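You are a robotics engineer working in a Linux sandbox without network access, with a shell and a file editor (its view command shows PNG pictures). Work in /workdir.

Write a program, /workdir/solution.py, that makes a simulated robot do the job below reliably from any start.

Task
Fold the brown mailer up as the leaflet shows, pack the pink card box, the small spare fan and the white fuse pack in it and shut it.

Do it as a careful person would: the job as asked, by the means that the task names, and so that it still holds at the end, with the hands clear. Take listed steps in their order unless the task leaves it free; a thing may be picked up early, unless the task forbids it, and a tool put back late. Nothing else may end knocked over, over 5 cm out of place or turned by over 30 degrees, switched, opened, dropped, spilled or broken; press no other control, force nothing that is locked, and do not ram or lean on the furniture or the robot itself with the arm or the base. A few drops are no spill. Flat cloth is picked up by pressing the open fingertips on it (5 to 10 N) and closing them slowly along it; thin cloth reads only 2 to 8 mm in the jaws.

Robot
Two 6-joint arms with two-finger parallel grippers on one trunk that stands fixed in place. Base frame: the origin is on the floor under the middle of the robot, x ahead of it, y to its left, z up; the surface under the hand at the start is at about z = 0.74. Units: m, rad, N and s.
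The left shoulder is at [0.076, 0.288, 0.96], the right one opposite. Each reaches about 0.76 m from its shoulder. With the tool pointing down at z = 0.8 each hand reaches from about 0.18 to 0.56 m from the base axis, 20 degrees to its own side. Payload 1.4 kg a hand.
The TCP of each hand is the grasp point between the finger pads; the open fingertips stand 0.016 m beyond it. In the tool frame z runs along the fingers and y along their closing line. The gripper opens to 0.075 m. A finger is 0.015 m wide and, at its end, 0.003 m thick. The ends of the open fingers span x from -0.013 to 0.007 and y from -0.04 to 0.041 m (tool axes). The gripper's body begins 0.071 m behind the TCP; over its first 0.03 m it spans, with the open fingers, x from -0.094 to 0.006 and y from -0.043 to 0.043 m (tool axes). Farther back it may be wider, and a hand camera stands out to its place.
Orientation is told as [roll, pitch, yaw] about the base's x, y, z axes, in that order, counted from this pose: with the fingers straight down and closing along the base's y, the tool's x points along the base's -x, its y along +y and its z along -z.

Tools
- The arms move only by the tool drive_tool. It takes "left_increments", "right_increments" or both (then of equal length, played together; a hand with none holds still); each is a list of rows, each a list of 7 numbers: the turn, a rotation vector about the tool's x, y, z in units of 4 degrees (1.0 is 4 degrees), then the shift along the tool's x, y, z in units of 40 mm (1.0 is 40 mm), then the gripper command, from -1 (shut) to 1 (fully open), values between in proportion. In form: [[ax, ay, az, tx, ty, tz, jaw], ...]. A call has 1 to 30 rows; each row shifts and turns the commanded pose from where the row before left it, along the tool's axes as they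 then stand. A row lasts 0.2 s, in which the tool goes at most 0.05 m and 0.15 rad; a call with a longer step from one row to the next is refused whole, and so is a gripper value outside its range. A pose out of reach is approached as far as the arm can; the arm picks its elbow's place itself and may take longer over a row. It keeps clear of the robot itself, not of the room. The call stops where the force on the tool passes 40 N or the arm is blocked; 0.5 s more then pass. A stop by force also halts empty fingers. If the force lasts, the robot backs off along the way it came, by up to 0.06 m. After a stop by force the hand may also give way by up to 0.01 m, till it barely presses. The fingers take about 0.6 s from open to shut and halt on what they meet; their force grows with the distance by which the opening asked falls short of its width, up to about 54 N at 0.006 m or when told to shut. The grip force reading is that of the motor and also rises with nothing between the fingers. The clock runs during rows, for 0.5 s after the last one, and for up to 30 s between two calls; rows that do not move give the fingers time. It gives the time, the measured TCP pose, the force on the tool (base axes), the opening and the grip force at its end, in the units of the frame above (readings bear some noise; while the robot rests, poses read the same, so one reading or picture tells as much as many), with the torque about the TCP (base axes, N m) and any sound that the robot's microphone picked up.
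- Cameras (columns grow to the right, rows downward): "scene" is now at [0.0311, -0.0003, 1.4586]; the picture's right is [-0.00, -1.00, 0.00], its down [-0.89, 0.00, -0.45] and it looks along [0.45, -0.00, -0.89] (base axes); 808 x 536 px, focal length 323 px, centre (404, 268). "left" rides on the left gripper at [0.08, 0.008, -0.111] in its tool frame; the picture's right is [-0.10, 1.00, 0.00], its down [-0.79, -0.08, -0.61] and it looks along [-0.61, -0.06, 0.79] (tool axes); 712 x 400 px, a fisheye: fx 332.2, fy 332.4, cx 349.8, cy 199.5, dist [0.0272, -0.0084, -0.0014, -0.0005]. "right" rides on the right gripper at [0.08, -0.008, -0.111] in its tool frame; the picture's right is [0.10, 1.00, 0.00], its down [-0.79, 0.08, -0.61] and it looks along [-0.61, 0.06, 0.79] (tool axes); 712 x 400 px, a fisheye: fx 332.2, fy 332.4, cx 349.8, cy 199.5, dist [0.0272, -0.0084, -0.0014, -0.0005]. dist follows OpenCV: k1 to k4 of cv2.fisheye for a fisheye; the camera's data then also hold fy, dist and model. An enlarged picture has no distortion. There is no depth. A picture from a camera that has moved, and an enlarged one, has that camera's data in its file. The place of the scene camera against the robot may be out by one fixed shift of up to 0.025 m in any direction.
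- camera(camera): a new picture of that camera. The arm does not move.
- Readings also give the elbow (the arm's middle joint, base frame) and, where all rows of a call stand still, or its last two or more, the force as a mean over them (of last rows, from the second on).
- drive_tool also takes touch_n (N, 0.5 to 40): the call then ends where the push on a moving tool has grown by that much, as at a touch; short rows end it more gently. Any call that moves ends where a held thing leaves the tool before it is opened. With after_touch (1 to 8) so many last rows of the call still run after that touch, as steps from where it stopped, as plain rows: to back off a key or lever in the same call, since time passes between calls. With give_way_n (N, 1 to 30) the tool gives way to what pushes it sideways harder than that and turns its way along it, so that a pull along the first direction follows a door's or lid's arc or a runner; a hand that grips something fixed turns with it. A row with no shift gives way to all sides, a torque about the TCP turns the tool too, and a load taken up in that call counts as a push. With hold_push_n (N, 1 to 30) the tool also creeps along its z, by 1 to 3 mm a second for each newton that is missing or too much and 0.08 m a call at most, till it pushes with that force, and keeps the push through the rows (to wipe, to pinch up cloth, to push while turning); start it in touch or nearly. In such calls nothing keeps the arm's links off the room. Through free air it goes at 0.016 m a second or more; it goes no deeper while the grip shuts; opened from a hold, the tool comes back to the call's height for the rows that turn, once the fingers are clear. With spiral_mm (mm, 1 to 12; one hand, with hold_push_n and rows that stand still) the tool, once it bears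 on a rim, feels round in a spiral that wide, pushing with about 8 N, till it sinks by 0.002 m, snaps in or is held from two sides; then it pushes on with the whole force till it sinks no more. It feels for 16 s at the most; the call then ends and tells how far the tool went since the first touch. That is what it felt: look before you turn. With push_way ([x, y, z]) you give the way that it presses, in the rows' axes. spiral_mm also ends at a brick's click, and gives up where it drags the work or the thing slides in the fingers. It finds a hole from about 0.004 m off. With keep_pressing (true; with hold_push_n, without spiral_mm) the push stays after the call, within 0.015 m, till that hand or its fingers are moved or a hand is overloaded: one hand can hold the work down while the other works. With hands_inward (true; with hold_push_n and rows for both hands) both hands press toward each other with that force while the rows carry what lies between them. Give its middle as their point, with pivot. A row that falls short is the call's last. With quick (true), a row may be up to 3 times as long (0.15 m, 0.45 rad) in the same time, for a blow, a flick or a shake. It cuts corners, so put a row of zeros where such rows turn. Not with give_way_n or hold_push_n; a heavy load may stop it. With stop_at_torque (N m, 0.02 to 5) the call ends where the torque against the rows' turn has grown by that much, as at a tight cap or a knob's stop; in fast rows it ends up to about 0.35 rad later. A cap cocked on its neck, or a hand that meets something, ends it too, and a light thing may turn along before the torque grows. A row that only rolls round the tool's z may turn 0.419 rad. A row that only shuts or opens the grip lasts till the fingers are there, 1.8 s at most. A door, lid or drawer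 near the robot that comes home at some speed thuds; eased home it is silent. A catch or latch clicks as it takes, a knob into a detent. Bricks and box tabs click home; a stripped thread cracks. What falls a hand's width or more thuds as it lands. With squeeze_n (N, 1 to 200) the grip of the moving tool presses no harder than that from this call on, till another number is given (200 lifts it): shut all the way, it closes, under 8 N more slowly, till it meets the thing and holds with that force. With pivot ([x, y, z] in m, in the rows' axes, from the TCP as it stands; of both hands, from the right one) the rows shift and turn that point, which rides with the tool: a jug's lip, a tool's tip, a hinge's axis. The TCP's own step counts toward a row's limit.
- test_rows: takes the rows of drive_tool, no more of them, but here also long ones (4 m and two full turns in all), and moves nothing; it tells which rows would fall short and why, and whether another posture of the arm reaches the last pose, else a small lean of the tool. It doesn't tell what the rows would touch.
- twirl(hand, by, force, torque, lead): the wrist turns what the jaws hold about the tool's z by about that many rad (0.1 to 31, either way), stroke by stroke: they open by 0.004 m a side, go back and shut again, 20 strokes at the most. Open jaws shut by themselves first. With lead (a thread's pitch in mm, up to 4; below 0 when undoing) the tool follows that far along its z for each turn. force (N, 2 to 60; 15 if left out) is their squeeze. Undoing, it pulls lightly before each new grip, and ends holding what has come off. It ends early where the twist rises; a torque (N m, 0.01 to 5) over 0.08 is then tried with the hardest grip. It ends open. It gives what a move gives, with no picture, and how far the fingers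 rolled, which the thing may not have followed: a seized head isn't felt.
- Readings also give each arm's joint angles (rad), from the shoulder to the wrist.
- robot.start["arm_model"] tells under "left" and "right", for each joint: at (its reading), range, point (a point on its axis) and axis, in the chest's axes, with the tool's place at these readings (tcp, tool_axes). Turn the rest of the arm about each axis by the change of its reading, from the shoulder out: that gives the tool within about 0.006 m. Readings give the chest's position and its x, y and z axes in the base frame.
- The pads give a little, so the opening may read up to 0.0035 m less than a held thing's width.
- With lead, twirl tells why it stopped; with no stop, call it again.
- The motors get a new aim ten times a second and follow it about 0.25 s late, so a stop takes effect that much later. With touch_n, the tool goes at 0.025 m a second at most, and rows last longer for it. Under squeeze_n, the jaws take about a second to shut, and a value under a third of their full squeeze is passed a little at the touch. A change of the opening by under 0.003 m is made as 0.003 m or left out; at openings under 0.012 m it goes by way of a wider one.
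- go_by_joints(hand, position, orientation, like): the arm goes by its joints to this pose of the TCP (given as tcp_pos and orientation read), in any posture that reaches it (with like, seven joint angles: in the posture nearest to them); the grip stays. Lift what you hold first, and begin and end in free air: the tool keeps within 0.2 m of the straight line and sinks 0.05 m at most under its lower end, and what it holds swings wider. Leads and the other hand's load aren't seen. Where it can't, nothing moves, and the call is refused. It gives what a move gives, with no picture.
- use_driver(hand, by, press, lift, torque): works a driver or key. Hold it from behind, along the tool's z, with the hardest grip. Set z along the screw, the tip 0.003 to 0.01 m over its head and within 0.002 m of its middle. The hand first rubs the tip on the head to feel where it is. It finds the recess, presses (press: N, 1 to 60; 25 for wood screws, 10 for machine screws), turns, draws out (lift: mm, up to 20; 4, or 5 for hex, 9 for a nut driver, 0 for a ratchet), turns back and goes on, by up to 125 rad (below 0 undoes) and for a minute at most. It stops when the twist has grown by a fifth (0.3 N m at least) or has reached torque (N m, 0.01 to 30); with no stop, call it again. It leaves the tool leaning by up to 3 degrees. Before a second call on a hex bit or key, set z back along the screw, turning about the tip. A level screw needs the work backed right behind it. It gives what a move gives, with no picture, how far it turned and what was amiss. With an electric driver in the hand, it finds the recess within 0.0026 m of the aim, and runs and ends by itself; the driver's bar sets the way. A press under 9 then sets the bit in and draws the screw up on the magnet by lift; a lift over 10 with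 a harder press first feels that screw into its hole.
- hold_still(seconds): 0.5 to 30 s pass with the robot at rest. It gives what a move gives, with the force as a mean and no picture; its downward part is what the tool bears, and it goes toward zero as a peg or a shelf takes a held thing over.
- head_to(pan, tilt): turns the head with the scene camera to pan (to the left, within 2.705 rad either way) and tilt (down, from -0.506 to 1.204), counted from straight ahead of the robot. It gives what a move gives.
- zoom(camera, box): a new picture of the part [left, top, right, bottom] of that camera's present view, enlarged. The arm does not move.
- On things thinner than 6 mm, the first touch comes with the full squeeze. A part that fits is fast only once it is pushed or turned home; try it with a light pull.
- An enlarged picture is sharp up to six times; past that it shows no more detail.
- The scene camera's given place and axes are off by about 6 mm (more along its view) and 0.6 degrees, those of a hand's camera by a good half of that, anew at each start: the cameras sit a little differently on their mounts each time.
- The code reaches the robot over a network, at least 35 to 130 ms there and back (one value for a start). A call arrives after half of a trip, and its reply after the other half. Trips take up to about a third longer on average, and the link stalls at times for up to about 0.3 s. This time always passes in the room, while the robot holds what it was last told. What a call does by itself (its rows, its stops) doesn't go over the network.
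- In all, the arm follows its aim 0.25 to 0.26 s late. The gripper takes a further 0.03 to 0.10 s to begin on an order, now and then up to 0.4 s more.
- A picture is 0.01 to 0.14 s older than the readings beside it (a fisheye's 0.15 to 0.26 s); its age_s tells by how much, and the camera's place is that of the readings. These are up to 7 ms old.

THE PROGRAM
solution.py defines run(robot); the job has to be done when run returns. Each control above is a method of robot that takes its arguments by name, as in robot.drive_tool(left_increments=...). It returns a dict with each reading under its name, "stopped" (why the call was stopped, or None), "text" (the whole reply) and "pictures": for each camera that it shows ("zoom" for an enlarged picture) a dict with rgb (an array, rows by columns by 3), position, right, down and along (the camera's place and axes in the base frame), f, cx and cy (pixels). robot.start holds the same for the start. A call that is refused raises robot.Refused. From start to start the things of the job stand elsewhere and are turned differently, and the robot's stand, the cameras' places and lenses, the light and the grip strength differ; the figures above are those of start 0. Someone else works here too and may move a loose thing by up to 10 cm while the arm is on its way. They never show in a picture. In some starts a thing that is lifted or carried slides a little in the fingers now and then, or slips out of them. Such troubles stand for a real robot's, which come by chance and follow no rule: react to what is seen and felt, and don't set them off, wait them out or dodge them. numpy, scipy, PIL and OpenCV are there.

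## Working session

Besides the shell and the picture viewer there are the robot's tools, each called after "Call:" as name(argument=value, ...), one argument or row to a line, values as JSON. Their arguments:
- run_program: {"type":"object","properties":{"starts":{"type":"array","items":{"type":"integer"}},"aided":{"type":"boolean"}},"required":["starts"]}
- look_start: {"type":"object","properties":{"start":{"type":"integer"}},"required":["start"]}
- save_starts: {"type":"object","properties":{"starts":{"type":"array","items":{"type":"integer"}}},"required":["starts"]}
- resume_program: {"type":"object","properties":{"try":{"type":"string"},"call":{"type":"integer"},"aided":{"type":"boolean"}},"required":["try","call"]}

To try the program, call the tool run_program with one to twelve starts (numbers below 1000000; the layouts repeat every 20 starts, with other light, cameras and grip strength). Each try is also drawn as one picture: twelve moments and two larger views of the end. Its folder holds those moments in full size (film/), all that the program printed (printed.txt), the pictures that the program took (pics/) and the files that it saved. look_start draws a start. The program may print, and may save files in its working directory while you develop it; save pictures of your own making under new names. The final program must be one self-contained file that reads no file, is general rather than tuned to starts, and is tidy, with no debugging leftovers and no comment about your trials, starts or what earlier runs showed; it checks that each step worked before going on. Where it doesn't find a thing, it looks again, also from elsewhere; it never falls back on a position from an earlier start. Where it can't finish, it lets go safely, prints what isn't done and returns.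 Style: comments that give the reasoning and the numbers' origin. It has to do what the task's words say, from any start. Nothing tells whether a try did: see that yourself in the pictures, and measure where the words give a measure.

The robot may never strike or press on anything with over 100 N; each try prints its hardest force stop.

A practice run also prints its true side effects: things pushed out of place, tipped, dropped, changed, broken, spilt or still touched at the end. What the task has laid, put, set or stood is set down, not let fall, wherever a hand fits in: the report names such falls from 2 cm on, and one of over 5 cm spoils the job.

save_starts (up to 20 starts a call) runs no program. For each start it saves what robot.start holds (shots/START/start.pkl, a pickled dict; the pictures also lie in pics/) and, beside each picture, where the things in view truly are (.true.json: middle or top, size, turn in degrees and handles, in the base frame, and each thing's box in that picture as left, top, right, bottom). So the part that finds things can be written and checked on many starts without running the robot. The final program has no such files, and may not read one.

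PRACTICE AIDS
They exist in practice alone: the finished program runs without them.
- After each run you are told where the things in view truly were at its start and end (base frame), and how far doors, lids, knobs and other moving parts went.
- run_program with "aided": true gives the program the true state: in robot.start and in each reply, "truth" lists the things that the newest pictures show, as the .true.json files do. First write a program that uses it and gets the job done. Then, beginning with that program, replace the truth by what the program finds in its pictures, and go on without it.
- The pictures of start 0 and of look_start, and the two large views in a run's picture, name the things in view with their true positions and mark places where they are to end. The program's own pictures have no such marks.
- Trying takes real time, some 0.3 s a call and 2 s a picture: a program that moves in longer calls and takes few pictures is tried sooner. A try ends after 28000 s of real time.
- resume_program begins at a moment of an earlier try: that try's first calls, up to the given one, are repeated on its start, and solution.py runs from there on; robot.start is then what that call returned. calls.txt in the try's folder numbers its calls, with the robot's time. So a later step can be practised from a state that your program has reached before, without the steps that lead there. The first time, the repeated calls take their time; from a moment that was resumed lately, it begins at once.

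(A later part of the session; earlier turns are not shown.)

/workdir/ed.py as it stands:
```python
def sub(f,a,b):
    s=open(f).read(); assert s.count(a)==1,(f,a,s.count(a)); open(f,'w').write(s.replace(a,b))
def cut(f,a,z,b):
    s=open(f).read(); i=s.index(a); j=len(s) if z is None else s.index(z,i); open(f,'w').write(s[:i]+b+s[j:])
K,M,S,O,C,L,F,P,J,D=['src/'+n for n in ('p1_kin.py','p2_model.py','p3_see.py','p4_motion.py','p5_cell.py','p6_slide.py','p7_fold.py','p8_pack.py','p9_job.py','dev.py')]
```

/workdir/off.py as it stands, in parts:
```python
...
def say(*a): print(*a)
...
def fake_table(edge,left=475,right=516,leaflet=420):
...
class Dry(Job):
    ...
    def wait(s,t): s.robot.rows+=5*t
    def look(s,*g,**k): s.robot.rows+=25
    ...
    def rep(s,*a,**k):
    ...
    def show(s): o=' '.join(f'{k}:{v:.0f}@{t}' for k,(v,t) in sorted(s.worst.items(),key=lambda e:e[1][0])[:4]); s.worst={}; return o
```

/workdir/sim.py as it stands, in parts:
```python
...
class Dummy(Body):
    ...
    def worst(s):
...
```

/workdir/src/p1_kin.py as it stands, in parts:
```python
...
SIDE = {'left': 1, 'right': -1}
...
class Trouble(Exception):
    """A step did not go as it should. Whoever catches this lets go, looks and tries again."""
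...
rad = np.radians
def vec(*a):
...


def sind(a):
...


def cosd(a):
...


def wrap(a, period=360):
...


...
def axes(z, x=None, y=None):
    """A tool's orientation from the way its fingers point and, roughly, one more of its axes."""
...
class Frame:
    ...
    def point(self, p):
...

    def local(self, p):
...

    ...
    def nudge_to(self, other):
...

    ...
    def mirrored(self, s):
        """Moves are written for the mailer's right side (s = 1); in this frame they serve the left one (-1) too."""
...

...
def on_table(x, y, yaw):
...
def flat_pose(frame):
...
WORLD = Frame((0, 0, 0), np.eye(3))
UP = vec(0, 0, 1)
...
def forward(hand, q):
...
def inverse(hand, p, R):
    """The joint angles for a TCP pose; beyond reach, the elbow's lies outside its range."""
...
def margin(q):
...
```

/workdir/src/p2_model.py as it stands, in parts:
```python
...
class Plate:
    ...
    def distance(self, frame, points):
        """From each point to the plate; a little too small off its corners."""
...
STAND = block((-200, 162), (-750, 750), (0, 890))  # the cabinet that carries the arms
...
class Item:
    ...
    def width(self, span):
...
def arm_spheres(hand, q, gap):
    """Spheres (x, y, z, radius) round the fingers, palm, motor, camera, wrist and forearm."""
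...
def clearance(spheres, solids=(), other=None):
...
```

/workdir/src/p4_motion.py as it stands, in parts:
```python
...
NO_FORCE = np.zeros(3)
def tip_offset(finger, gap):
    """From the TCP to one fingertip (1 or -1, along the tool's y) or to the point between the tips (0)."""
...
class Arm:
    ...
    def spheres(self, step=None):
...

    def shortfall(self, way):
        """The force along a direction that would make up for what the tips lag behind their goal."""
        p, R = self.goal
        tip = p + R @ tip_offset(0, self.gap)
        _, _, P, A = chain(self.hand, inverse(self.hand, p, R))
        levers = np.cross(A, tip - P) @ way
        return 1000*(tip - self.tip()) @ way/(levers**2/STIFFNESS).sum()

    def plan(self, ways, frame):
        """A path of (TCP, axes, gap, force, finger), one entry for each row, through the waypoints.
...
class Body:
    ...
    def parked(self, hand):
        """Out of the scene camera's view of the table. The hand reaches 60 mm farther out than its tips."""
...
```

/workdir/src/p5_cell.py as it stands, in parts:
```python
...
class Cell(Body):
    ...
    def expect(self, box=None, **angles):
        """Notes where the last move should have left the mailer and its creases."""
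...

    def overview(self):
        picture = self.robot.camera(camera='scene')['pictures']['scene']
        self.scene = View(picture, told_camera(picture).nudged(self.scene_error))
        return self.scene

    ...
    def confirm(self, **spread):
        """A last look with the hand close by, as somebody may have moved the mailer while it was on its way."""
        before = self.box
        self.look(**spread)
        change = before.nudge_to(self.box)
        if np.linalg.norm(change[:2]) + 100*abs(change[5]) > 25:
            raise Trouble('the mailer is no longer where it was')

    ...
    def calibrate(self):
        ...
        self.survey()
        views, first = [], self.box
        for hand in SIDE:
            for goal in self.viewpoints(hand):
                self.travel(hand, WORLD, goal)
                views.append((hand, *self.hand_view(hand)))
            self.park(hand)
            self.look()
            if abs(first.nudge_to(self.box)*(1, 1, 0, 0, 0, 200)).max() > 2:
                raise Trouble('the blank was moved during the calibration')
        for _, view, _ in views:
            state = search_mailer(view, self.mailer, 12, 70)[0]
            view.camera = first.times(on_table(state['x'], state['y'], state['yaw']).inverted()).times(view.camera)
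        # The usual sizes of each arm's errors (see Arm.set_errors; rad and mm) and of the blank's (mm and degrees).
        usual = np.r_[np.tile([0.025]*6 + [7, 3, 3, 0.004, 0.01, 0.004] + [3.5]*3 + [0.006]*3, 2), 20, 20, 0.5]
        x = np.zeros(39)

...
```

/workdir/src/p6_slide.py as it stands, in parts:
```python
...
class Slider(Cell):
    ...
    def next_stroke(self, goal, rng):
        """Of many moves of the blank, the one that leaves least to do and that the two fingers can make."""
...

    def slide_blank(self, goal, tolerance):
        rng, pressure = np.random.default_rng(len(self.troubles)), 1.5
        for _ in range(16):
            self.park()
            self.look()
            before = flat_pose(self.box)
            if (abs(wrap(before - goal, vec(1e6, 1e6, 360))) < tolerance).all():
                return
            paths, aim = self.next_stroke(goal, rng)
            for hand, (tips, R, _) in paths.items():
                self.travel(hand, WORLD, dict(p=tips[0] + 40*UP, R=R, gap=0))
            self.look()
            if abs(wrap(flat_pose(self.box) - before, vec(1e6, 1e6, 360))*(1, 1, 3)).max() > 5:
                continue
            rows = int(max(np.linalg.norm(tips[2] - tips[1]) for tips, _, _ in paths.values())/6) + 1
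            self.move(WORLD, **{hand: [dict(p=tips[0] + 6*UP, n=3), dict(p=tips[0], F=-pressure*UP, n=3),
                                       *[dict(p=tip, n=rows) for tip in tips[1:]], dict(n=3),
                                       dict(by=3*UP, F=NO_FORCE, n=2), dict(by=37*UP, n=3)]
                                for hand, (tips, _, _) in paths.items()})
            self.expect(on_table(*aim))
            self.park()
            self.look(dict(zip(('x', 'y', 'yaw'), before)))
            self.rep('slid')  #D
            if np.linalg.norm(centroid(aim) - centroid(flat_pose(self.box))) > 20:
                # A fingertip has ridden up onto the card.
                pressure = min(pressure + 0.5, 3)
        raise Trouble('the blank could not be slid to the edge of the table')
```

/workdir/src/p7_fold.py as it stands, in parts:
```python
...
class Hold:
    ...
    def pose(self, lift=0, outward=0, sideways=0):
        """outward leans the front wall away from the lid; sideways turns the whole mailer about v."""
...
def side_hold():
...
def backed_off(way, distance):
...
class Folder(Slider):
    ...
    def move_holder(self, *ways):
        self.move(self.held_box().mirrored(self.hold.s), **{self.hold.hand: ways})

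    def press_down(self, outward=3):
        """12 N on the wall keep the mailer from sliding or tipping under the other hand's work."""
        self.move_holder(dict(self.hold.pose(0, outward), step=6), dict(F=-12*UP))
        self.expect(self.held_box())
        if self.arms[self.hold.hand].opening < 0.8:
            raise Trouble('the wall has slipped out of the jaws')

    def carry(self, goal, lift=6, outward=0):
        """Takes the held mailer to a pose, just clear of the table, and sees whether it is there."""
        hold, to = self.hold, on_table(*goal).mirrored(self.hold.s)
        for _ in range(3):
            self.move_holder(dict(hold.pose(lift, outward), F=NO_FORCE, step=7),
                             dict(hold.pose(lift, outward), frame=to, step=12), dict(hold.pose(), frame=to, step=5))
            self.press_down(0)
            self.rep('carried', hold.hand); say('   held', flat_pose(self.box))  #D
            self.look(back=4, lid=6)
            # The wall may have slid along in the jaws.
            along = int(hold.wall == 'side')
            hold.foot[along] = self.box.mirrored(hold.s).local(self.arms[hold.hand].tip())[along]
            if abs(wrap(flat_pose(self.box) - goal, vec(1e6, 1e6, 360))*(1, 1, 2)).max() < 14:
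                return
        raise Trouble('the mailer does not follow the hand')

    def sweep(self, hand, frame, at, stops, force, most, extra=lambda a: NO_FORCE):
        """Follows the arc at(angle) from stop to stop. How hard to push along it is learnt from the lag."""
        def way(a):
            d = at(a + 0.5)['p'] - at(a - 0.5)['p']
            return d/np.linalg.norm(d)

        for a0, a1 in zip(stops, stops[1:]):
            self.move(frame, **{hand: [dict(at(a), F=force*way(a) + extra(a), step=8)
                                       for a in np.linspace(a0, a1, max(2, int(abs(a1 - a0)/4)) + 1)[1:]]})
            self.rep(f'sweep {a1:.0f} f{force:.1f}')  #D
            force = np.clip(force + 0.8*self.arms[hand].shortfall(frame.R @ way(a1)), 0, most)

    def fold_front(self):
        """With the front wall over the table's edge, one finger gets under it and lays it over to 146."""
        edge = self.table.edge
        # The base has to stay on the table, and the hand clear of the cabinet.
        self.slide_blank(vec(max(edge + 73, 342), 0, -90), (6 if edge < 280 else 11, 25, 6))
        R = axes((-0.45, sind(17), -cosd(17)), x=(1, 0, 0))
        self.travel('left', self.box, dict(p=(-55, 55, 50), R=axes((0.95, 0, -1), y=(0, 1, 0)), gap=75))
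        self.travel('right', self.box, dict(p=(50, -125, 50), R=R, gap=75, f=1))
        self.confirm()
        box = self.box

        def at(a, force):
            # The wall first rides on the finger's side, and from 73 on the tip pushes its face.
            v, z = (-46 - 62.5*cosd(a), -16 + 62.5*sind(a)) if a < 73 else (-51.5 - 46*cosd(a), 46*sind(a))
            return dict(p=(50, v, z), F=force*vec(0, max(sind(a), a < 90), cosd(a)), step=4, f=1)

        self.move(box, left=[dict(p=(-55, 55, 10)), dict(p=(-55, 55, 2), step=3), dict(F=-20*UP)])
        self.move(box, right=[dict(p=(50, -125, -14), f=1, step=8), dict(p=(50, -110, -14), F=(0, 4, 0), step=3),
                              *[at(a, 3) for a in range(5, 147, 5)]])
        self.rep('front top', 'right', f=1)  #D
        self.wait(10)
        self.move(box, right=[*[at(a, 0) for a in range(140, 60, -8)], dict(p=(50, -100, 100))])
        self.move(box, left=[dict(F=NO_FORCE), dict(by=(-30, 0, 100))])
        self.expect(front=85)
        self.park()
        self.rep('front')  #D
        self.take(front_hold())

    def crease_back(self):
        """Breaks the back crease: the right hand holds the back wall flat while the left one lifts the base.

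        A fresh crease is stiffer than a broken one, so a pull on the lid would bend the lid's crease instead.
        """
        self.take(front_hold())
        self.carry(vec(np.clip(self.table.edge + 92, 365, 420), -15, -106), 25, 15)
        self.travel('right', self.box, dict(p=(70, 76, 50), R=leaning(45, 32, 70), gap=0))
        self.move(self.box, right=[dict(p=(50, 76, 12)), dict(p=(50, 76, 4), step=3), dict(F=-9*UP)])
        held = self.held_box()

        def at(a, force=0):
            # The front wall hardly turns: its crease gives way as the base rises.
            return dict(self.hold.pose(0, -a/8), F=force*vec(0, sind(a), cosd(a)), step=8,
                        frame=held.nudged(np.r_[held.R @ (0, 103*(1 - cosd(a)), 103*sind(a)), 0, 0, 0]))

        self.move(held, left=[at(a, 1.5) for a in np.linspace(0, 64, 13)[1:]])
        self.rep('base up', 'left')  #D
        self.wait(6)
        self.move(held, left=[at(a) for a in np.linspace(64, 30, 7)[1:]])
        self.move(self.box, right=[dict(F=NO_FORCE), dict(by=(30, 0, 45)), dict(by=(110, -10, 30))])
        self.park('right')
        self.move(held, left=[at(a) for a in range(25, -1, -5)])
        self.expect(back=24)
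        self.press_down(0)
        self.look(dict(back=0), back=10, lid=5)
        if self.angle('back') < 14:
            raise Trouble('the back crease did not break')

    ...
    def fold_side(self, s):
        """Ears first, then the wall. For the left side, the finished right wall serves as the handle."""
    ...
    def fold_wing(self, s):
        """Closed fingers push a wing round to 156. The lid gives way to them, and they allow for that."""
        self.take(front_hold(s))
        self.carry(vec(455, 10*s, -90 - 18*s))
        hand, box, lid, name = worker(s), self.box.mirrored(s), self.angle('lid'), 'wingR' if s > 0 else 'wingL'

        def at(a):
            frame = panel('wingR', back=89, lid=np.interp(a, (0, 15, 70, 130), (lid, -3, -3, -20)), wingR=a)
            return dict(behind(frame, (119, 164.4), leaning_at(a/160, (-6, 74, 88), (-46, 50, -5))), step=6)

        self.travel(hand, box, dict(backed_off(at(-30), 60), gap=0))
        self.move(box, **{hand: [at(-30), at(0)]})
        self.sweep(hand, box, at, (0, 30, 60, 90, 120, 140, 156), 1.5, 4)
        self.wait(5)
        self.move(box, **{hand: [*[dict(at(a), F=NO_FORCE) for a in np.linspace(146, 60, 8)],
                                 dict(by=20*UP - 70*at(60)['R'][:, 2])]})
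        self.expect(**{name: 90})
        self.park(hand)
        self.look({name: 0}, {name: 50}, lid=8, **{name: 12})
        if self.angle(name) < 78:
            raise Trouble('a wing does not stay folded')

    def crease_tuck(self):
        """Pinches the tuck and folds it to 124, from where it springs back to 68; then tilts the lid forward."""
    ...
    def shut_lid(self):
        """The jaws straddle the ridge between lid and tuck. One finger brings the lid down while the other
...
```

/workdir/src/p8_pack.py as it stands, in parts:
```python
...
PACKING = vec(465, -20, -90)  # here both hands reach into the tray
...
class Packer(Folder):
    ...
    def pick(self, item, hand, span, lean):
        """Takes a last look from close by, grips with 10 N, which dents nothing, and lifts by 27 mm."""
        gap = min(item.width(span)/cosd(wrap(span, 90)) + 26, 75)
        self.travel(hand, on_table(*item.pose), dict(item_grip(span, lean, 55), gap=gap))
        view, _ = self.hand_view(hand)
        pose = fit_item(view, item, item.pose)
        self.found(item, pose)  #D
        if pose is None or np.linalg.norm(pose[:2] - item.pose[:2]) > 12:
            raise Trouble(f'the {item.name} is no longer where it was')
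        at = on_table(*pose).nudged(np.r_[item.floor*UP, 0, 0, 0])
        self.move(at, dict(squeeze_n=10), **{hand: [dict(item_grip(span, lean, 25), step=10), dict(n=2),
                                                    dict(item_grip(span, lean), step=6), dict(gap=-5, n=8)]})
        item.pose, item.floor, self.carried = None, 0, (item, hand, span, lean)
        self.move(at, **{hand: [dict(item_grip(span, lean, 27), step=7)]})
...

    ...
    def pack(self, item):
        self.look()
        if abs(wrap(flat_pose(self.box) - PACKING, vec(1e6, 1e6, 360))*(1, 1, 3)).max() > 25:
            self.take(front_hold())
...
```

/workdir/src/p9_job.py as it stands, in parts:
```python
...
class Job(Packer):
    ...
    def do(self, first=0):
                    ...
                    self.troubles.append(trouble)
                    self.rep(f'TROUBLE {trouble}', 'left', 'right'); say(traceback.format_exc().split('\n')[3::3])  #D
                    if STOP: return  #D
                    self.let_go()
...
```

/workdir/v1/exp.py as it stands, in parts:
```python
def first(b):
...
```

View /workdir/runs/061_start0/film.png

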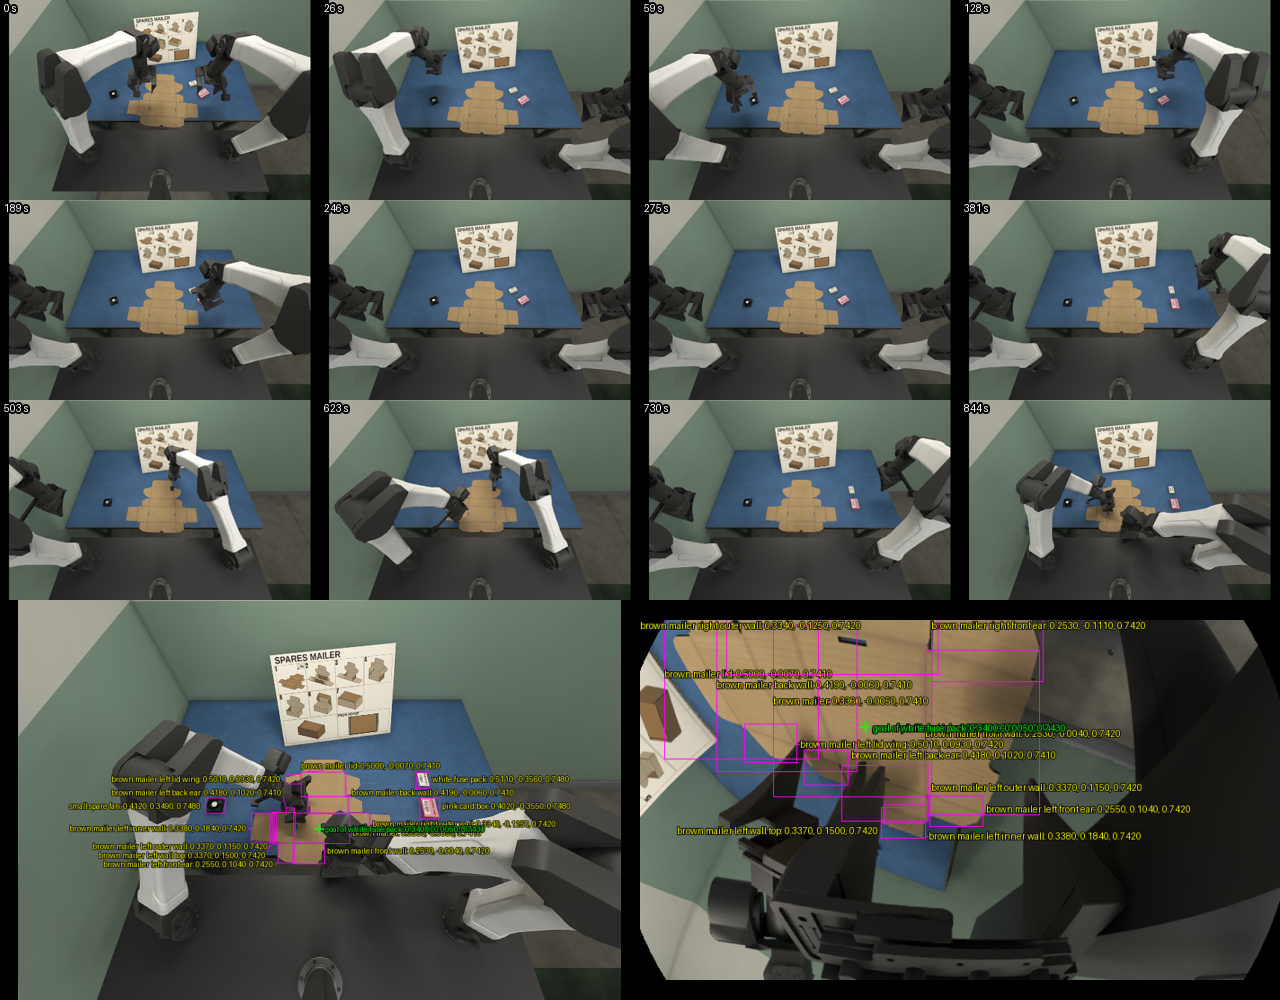

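```bash
cd /workdir && cat > t3.py <<'E'
from off import *
box=on_table(342,0,-90)
def ev(box,side,pitch,u,x=1,vmin=-122):
    R=axes((-side,sind(pitch),-cosd(pitch)),x=(x,0,0)); f=np.sign(-R[1,1]); out=[]
    HL=box.R@axes((0.95,0,-1),y=(0,1,0)); L=arm_spheres('left',inverse('left',box.point((-55,55,2))-16*HL[:,2],HL),75)
    for p in ((u,vmin,40),(u,vmin,-14),(u,-64,44),(u,-13,26)):
        Rw=box.R@R; q=inverse('right',box.point(p)-Rw@tip_offset(f,75),Rw); Sp=arm_spheres('right',q,75); d=STAND[0].distance(STAND[1],Sp[:,:3])-Sp[:,3]
        out.append((d.min(),len(Sp)-d.argmin(),100*margin(q),clearance(Sp,other=L)))
    out=np.array(out); return out[:,0].min(),out[out[:,0].argmin(),1],out[:,2].min(),out[:,3].min()
for side in (0.45,0.3,0.15,0):
  for pitch in (17,14):
    for y,yaw in ((0,-90),(-50,-90),(50,-90),(0,-83),(0,-97)):
        print(side,pitch,y,yaw,np.round(ev(on_table(342,y,yaw),side,pitch,50)))
E
python3 t3.py
```

```text
0.45 17 0 -90 [ 5. 10. 48. 49.]
0.45 17 -50 -90 [ 5. 10. 32. 49.]
0.45 17 50 -90 [ 5. 10. 67. 49.]
0.45 17 0 -83 [  9. 131.  46.  49.]
0.45 17 0 -97 [-4. 10. 53. 49.]
0.45 14 0 -90 [ 13. 131.  51.  48.]
0.45 14 -50 -90 [ 13. 131.  35.  48.]
0.45 14 50 -90 [ 13. 131.  69.  48.]
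0.45 14 0 -83 [ 14. 131.  50.  48.]
0.45 14 0 -97 [ 6. 10. 55. 48.]
0.3 17 0 -90 [ 5. 10. 60. 33.]
0.3 17 -50 -90 [ 5. 10. 42. 33.]
0.3 17 50 -90 [ 5. 10. 80. 33.]
0.3 17 0 -83 [  9. 131.  56.  33.]
0.3 17 0 -97 [-2. 10. 66. 33.]
0.3 14 0 -90 [15. 10. 63. 32.]
0.3 14 -50 -90 [15. 10. 46. 32.]
0.3 14 50 -90 [15. 10. 83. 32.]
0.3 14 0 -83 [ 14. 131.  60.  32.]
0.3 14 0 -97 [ 8. 10. 68. 32.]
0.15 17 0 -90 [ 5. 10. 74. 17.]
0.15 17 -50 -90 [ 5. 10. 55. 17.]
0.15 17 50 -90 [ 5. 10. 96. 17.]
0.15 17 0 -83 [10. 10. 68. 17.]
0.15 17 0 -97 [ 2. 10. 82. 17.]
0.15 14 0 -90 [15. 10. 77. 15.]
0.15 14 -50 -90 [15. 10. 58. 15.]
0.15 14 50 -90 [15. 10. 98. 15.]
0.15 14 0 -83 [ 15. 131.  72.  15.]
0.15 14 0 -97 [12. 10. 84. 15.]
0 17 0 -90 [ 6. 10. 91.  2.]
0 17 -50 -90 [ 6. 10. 70.  2.]
0 17 50 -90 [ 6. 10. 91.  2.]
0 17 0 -83 [ 8. 10. 83.  2.]
0 17 0 -97 [ 6. 10. 96.  2.]
0 14 0 -90 [16. 10. 93. -1.]
0 14 -50 -90 [16. 10. 73. -1.]
0 14 50 -90 [16. 10. 87. -1.]
0 14 0 -83 [ 17. 131.  86.  -1.]
0 14 0 -97 [ 15. 117.  93.  -1.]
```

```bash
cd /workdir && python3 - <<'E'
from ed import *
cut(F,'    def carry(self','    def sweep','''    def carry(self, goal, lift=6, outward=0):
        """Takes the held mailer to a pose, just clear of the table, and sees whether it is there."""
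        hold, to = self.hold, on_table(*goal).mirrored(self.hold.s)
        for _ in range(3):
            self.move_holder(dict(hold.pose(lift, outward), F=NO_FORCE, step=7),
                             dict(hold.pose(lift, outward), frame=to, step=12), dict(hold.pose(), frame=to, step=5))
            self.expect(self.held_box())
            self.rep('carried', hold.hand); say('   held', flat_pose(self.box))  #D
            self.look(back=4, lid=6)
            # The wall may have slid along in the jaws.
            along = int(hold.wall == 'side')
            hold.foot[along] = self.box.mirrored(hold.s).local(self.arms[hold.hand].tip())[along]
            if self.distance_to(goal) < 15:
                return
        raise Trouble('the mailer does not follow the hand')

''')
sub(F,'''        self.move(self.held_box().mirrored(self.hold.s), **{self.hold.hand: ways})
''','''        self.move(self.held_box().mirrored(self.hold.s), **{self.hold.hand: ways})
        if self.arms[self.hold.hand].opening < 0.8:
            raise Trouble('the wall has slipped out of the jaws')
''')
sub(F,'''        self.expect(self.held_box())
        if self.arms[self.hold.hand].opening < 0.8:
            raise Trouble('the wall has slipped out of the jaws')
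''','')
sub(F,'''        self.expect(back=24)
        self.press_down(0)
''','''        self.expect(self.held_box(), back=24)
''')
sub(F,'''        self.carry(vec(455, 10*s, -90 - 18*s))
''','''        self.carry(vec(455, 10*s, -90 - 18*s))
        self.press_down(0)
''')
sub(C,'''    def overview(self):''','''    def distance_to(self, pose):
        """How far the mailer's walls, some 130 mm from its middle, are from where they would be at that pose."""
        x, y, yaw = flat_pose(self.box) - pose
        return np.linalg.norm((x, y, 130*rad(wrap(yaw))))

    def overview(self):''')
sub(C,'''        before = self.box
        self.look(**spread)
        change = before.nudge_to(self.box)
        if np.linalg.norm(change[:2]) + 100*abs(change[5]) > 25:''','''        before = flat_pose(self.box)
        self.look(**spread)
        if self.distance_to(before) > 20:''')
sub(C,"if abs(first.nudge_to(self.box)*(1, 1, 0, 0, 0, 200)).max() > 2:","if self.distance_to(flat_pose(first)) > 2:")
sub(P,"if abs(wrap(flat_pose(self.box) - PACKING, vec(1e6, 1e6, 360))*(1, 1, 3)).max() > 25:","if self.distance_to(PACKING) > 25:")
cut(L,'    def slide_blank',None,'''    def stroke(self, paths, pressure):
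        """The fingers' friction on the table is about as large as their pressure on it, and they are led by that."""
        rows, ways = int(max(np.linalg.norm(tips[2] - tips[1]) for tips, _, _ in paths.values())/6) + 1, {}
        for hand, (tips, _, _) in paths.items():
            ways[hand] = [dict(p=tips[0] + 6*UP, n=3), dict(p=tips[0], F=-pressure*UP, n=3)] + [
                dict(p=b, F=pressure*((b - a)/(np.linalg.norm(b - a) + 1) - UP), n=rows) for a, b in zip(tips, tips[1:])]
        self.move(WORLD, **ways)
        for _ in range(2):
            lags = {hand: (tips[-1] - self.arms[hand].tip())*(1, 1, 0) for hand, (tips, _, _) in paths.items()}
            say('   lags', *lags.values())  #D
            if max(map(np.linalg.norm, lags.values())) < 3:
                break
            self.move(WORLD, **{hand: [dict(by=lag.clip(-15, 15), n=4)] for hand, lag in lags.items()})
        # The lead is taken back before the fingers rise, or they would spring forward.
        self.move(WORLD, **{hand: [dict(p=self.arms[hand].tip()*(1, 1, 0) + tips[-1]*UP, F=-pressure*UP, n=3),
                                   dict(by=4*UP, F=NO_FORCE, n=2), dict(by=36*UP, n=3)]
                            for hand, (tips, _, _) in paths.items()})

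    def slide_blank(self, goal, is_there):
        rng, pressure = np.random.default_rng(len(self.troubles)), 1.2
        self.park()
        self.look()
        for _ in range(14):
            if is_there():
                return
            before = flat_pose(self.box)
            paths, aim = self.next_stroke(goal, rng)
            for hand, (tips, R, _) in paths.items():
                self.travel(hand, WORLD, dict(p=tips[0] + 40*UP, R=R, gap=0))
            self.look()
            if self.distance_to(before) < 4:
                self.stroke(paths, pressure)
                self.expect(on_table(*aim))
            self.park()
            self.look(dict(zip(('x', 'y', 'yaw'), before)))
            self.rep('slid')  #D
            if self.distance_to(aim) > 30:
                pressure = min(pressure + 0.4, 2.4)  # a fingertip may have ridden up onto the card
        raise Trouble('the blank could not be slid to the edge of the table')


''')
cut(F,'    def fold_front','        self.move(box, left=[dict(F=NO_FORCE), dict(by=(-30','''    def fold_front(self):
        """With the front wall over the table's edge, one finger gets under it and lays it over."""
        # The x at which the finger meets the wall's edge: clear of the table, and with the hand clear of the cabinet.
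        least, most = max(self.table.edge - 50, 231), max(self.table.edge - 10, 240)

        def is_there():
            x, y, _ = self.box.point((50, -115, 0))
            return least < x < most and abs(y + 50) < 45 and abs(flat_pose(self.box)[2] + 87) < 6

        self.slide_blank(vec((least + most)/2 + 112, 0, -87), is_there)
        pitch = np.interp(least, (231, 250), (13.5, 17))
        self.travel('left', self.box, dict(p=(-55, 55, 50), R=axes((0.95, 0, -1), y=(0, 1, 0)), gap=75))
        self.travel('right', self.box, dict(p=(50, -118, 40), gap=75, f=1,
                                            R=axes((-0.4, sind(pitch), -cosd(pitch)), x=(1, 0, 0))))
        self.confirm()
        box = self.box

        def at(a):
            # The wall's edge first rides on the finger's flat side, and from 73 on the tip pushes its face.
            v, z = (-46 - 62.5*cosd(a), -14 + 62.5*sind(a)) if a < 73 else (-51.5 - 48*cosd(a), 48*sind(a))
            return dict(p=vec(50, v, z), step=4, f=1)

        self.move(box, left=[dict(p=(-55, 55, 10)), dict(p=(-55, 55, 2), step=3), dict(F=-20*UP)])
        self.move(box, right=[dict(p=(50, -124, 15), f=1, step=8), dict(p=(50, -124, -13), step=8),
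                              dict(p=(50, -111, -13), F=(0, 4, 0), step=3),
                              *[dict(at(a), F=(0, 3, 3*cosd(a))) for a in range(5, 76, 5)]])
        self.rep('front 75', 'right', f=1)  #D
        # At about 136 its ears come down on the side flaps.
        self.sweep('right', box, at, (75, 85, 96, 108, 120, 132, 143), 3.5, 7)
        self.rep('front top', 'right', f=1)  #D
        self.wait(10)
        self.move(box, right=[*[dict(at(a), F=NO_FORCE) for a in range(136, 60, -8)], dict(p=(50, -100, 100))])
''')
sub(F,"self.rep(f'sweep {a1:.0f} f{force:.1f}')","self.rep(f'sweep {a1:.0f} f{force:.1f}', hand, frame=frame, f=at(a1).get('f', 0))")
sub(O,'''    def shortfall(self, way):
        """The force along a direction that would make up for what the tips lag behind their goal."""
        p, R = self.goal
        tip = p + R @ tip_offset(0, self.gap)''','''    def shortfall(self, way):
        """The force along a direction that would make up for what the tips lag behind their goal."""
        p, R = self.goal
        tip = p + 16*R[:, 2]''')
sub(P,'''        gap = min(item.width(span)/cosd(wrap(span, 90)) + 26, 75)''','''        gap = min(item.width(span)/cosd(wrap(span, 90)) + 30, 75)''')
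sub(D,"say(traceback","say(traceback") if 0 else None
sub(J,"say(traceback.format_exc().split('\\n')[3::3])","say([f'{f.name}:{f.lineno}' for f in traceback.extract_tb(trouble.__traceback__)])")
E
cat > t4.py <<'E'
from off import *
import off
off.say=lambda *a:0
ERR=[(vec(0,0,0,.04,.03,.05),vec(-12,0,0,0,0,0)),(vec(0,0,0,-.04,-.03,-.05),vec(12,0,0,0,0,0))]
class T(Dry):
    def travel(s,hand,frame,goal):
        a=s.arms[hand]; e=a.plan([dict(goal,n=1)],frame)[-1]; a.goal=a.sent=e[:2]; a.gap=e[2]; s.move(frame,**{hand:[dict(n=1)]})
    def park(s,*hs):
        for h in hs or SIDE: s.travel(h,WORLD,s.parked(h))
    def move(s,frame,options=None,**ways):
        paths={h:s.arms[h].plan(w,frame) for h,w in ways.items()}; n=max(map(len,paths.values()))
        for p in paths.values(): p+=[p[-1]]*(n-len(p))
        for k in sorted(set(list(range(0,n,4))+[n-1])):
            S={h:s.arms[h].spheres(paths[h][k] if h in paths else None) for h in SIDE}
            v=dict(hands=clearance(S['left'],(),S['right']),stand=min(clearance(a,[STAND]) for a in S.values())-5,leaf=min(clearance(a,[s.table.leaflet]) for a in S.values()))
            for h in paths:
                p,R=paths[h][k][:2]; m=[]
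                for o,b in ERR:
                    q=inverse(h,p-b[:3],R)-o; m.append(margin(q))
                v['q'+h[0]]=100*min(m)+10
            for a,b in v.items(): s.worst[a]=min(s.worst.get(a,(999,'')),(b,s.tag))
        for h,p in paths.items():
            a=s.arms[h]; a.goal=a.measured=a.sent=p[-1][:2]; a.gap,a.push=p[-1][2:4]; a.opening=a.gap if a.gap>=0 else 9 if s.side and h=='right' else 2
        s.sounds.append('click')
    def held_box(s): return s.box
    def carry(s,goal,lift=6,outward=0):
        s.expect(on_table(*s.goal)); h=s.hold; s.travel(h.hand,s.box.mirrored(h.s),dict(h.pose(lift,outward),gap=-5)); s.move_holder(h.pose())
    def take(s,hold): s.hold=hold
    def slide_blank(s,goal,f): s.expect(on_table(*s.goal))
c=T(7); UPR=dict(front=87,back=85,lid=-12)
def take_too(c,hold): c.travel(hold.hand,c.box.mirrored(hold.s),dict(backed_off(hold.pose(),70),gap=45)); c.move(c.box.mirrored(hold.s),**{hold.hand:[hold.pose()]})
ST=dict(front=(lambda:(c.fold_front(),take_too(c,c.hold)),{}),crease=(c.crease_back,dict(front=87)),back=(c.fold_back,dict(front=87,back=24)),
 right=(lambda:(c.fold_side(1),take_too(c,side_hold())),UPR),left=(lambda:c.fold_side(-1),UPR),wing=(lambda:(c.fold_wing(1)),UPR),close=(lambda:(c.crease_tuck(),c.shut_lid()),dict(UPR,lid=-17)))
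def ev(name,pose,edge=250):
    c.table=fake_table(edge,700,700,400); c.park(); c.worst={}; c.goal=vec(*pose); c.side=name=='left'; c.hold=None; c.mailer=dict(ST[name][1],x=0,y=0,yaw=0); c.expect(on_table(*pose))
    if name=='back': c.mailer['back']=24
    ST[name][0](); return min(v for v,t in c.worst.values())
def best(name,xs,ys,yaws,edge,ok=lambda p:True):
    R=sorted(((ev(name,p,edge),p) for p in itertools.product(xs,ys,yaws) if ok(p)),reverse=True)
    for v,p in R[:3]: ev(name,p,edge); print(name,edge,p,c.show(),flush=True)
if __name__=='__main__':
    for n,p,e in (('front',(347,0,-87),250),('front',(482,0,-87),400),('crease',(365,-15,-106),250),('crease',(395,-15,-106),400),('back',(395,20,-131),250),('back',(440,20,-131),400),('right',(465,40,-100),250),('left',(460,-60,-81),250),('wing',(455,10,-108),250),('close',(465,0,-131),250)):
        t=time.time(); ev(n,p,e); print(n,p,e,c.show(),round(time.time()-t,1))
E
python3 t4.py
```

```text
front (347, 0, -87) 250 stand:12@ ql:33@front top qr:33@front top hands:43@sweep 132 f5.1 0.1
front (482, 0, -87) 400 qr:33@front top ql:33@front top hands:45@sweep 132 f5.1 stand:55@front 0.1
crease (365, -15, -106) 250 qr:33@base up ql:46@front stand:55@base up leaf:56@base up 0.1
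crease (395, -15, -106) 400 qr:33@base up ql:35@base up stand:55@base up hands:87@base up 0.1
back (395, 20, -131) 250 ql:22@base up qr:30@base up stand:51@sweep 153 f0.0 leaf:58@pinched lid 0.2
back (440, 20, -131) 400 qr:-140@held ql:17@held stand:55@held hands:72@sweep 153 f0.0 0.2
right (465, 40, -100) 250 leaf:16@held hands:25@roll 160 stand:28@back_earR top qr:33@back_earR top 0.3
left (460, -60, -81) 250 leaf:6@press 14 stand:27@back_earL top hands:31@roll 160 ql:33@front_earL top 0.2
wing (455, 10, -108) 250 qr:33@sweep 156 f3.7 hands:51@sweep 140 f2.7 stand:55@press 14 ql:71@press 14 0.1
close (465, 0, -131) 250 stand:13@tuck 124 leaf:18@lid preset ql:19@sweep 156 f3.7 qr:28@lid preset 0.2
```

```bash
cd /workdir && ls && wc -l src/* && cat mk.sh && cat ed.py
```

```text
cal.pkl
cal2.py
cal3.pkl
cal3.py
cal4.py
cal5.py
calfix.py
chk.py
chk0.py
d1.py
d2.py
d_.py
dev.py
e_.py
ed.py
ex0.py
exp.py
exp_close.py
geo.py
kin.py
last.sh
lay.pkl
lib1.py
mk.sh
model.py
motion.py
o1.txt
o2.txt
off.py
old
opt.py
pack.py
pics
plan0.py
runs
s1.py
s2.py
s3.py
s4.py
s5.py
see.py
shots
sim.py
solution.py
src
start0
steps.py
t1.py
t2.py
t3.py
t4.py
t_.py
v1
vdev.py
vis0.py
   63 src/dev.py
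    2 src/exp.py
  184 src/p1_kin.py
  164 src/p2_model.py
  242 src/p3_see.py
  260 src/p4_motion.py
  201 src/p5_cell.py
  139 src/p6_slide.py
  447 src/p7_fold.py
  154 src/p8_pack.py
   55 src/p9_job.py
 1911 total
# sh mk.sh [run_start mark]  -> dev build of solution.py; with a mark embeds that checkpoint and prints the call to resume from
cat src/p[1-9]*.py src/dev.py src/exp.py > solution.py
if [ -n "$2" ]; then d=$(ls -d runs/$1*); python3 - $d $2 <<'P'
import sys,zlib,base64
d,m=sys.argv[1:]; t=[float(l.split()[2]) for l in open(d+'/log.txt') if l.startswith('MARK '+m+' ')][0]
open('solution.py','a').write("CK=%r\n"%base64.b64encode(zlib.compress(open(f'{d}/ck_{m}.pkl','rb').read())).decode())
print(d,min(((abs(float(l.split()[1])-t),l.strip()) for l in open(d+'/calls.txt') if 'hold_still' in l))[1])
P
fi
def sub(f,a,b):
    s=open(f).read(); assert s.count(a)==1,(f,a,s.count(a)); open(f,'w').write(s.replace(a,b))
def cut(f,a,z,b):
    s=open(f).read(); i=s.index(a); j=len(s) if z is None else s.index(z,i); open(f,'w').write(s[:i]+b+s[j:])
K,M,S,O,C,L,F,P,J,D=['src/'+n for n in ('p1_kin.py','p2_model.py','p3_see.py','p4_motion.py','p5_cell.py','p6_slide.py','p7_fold.py','p8_pack.py','p9_job.py','dev.py')]
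```

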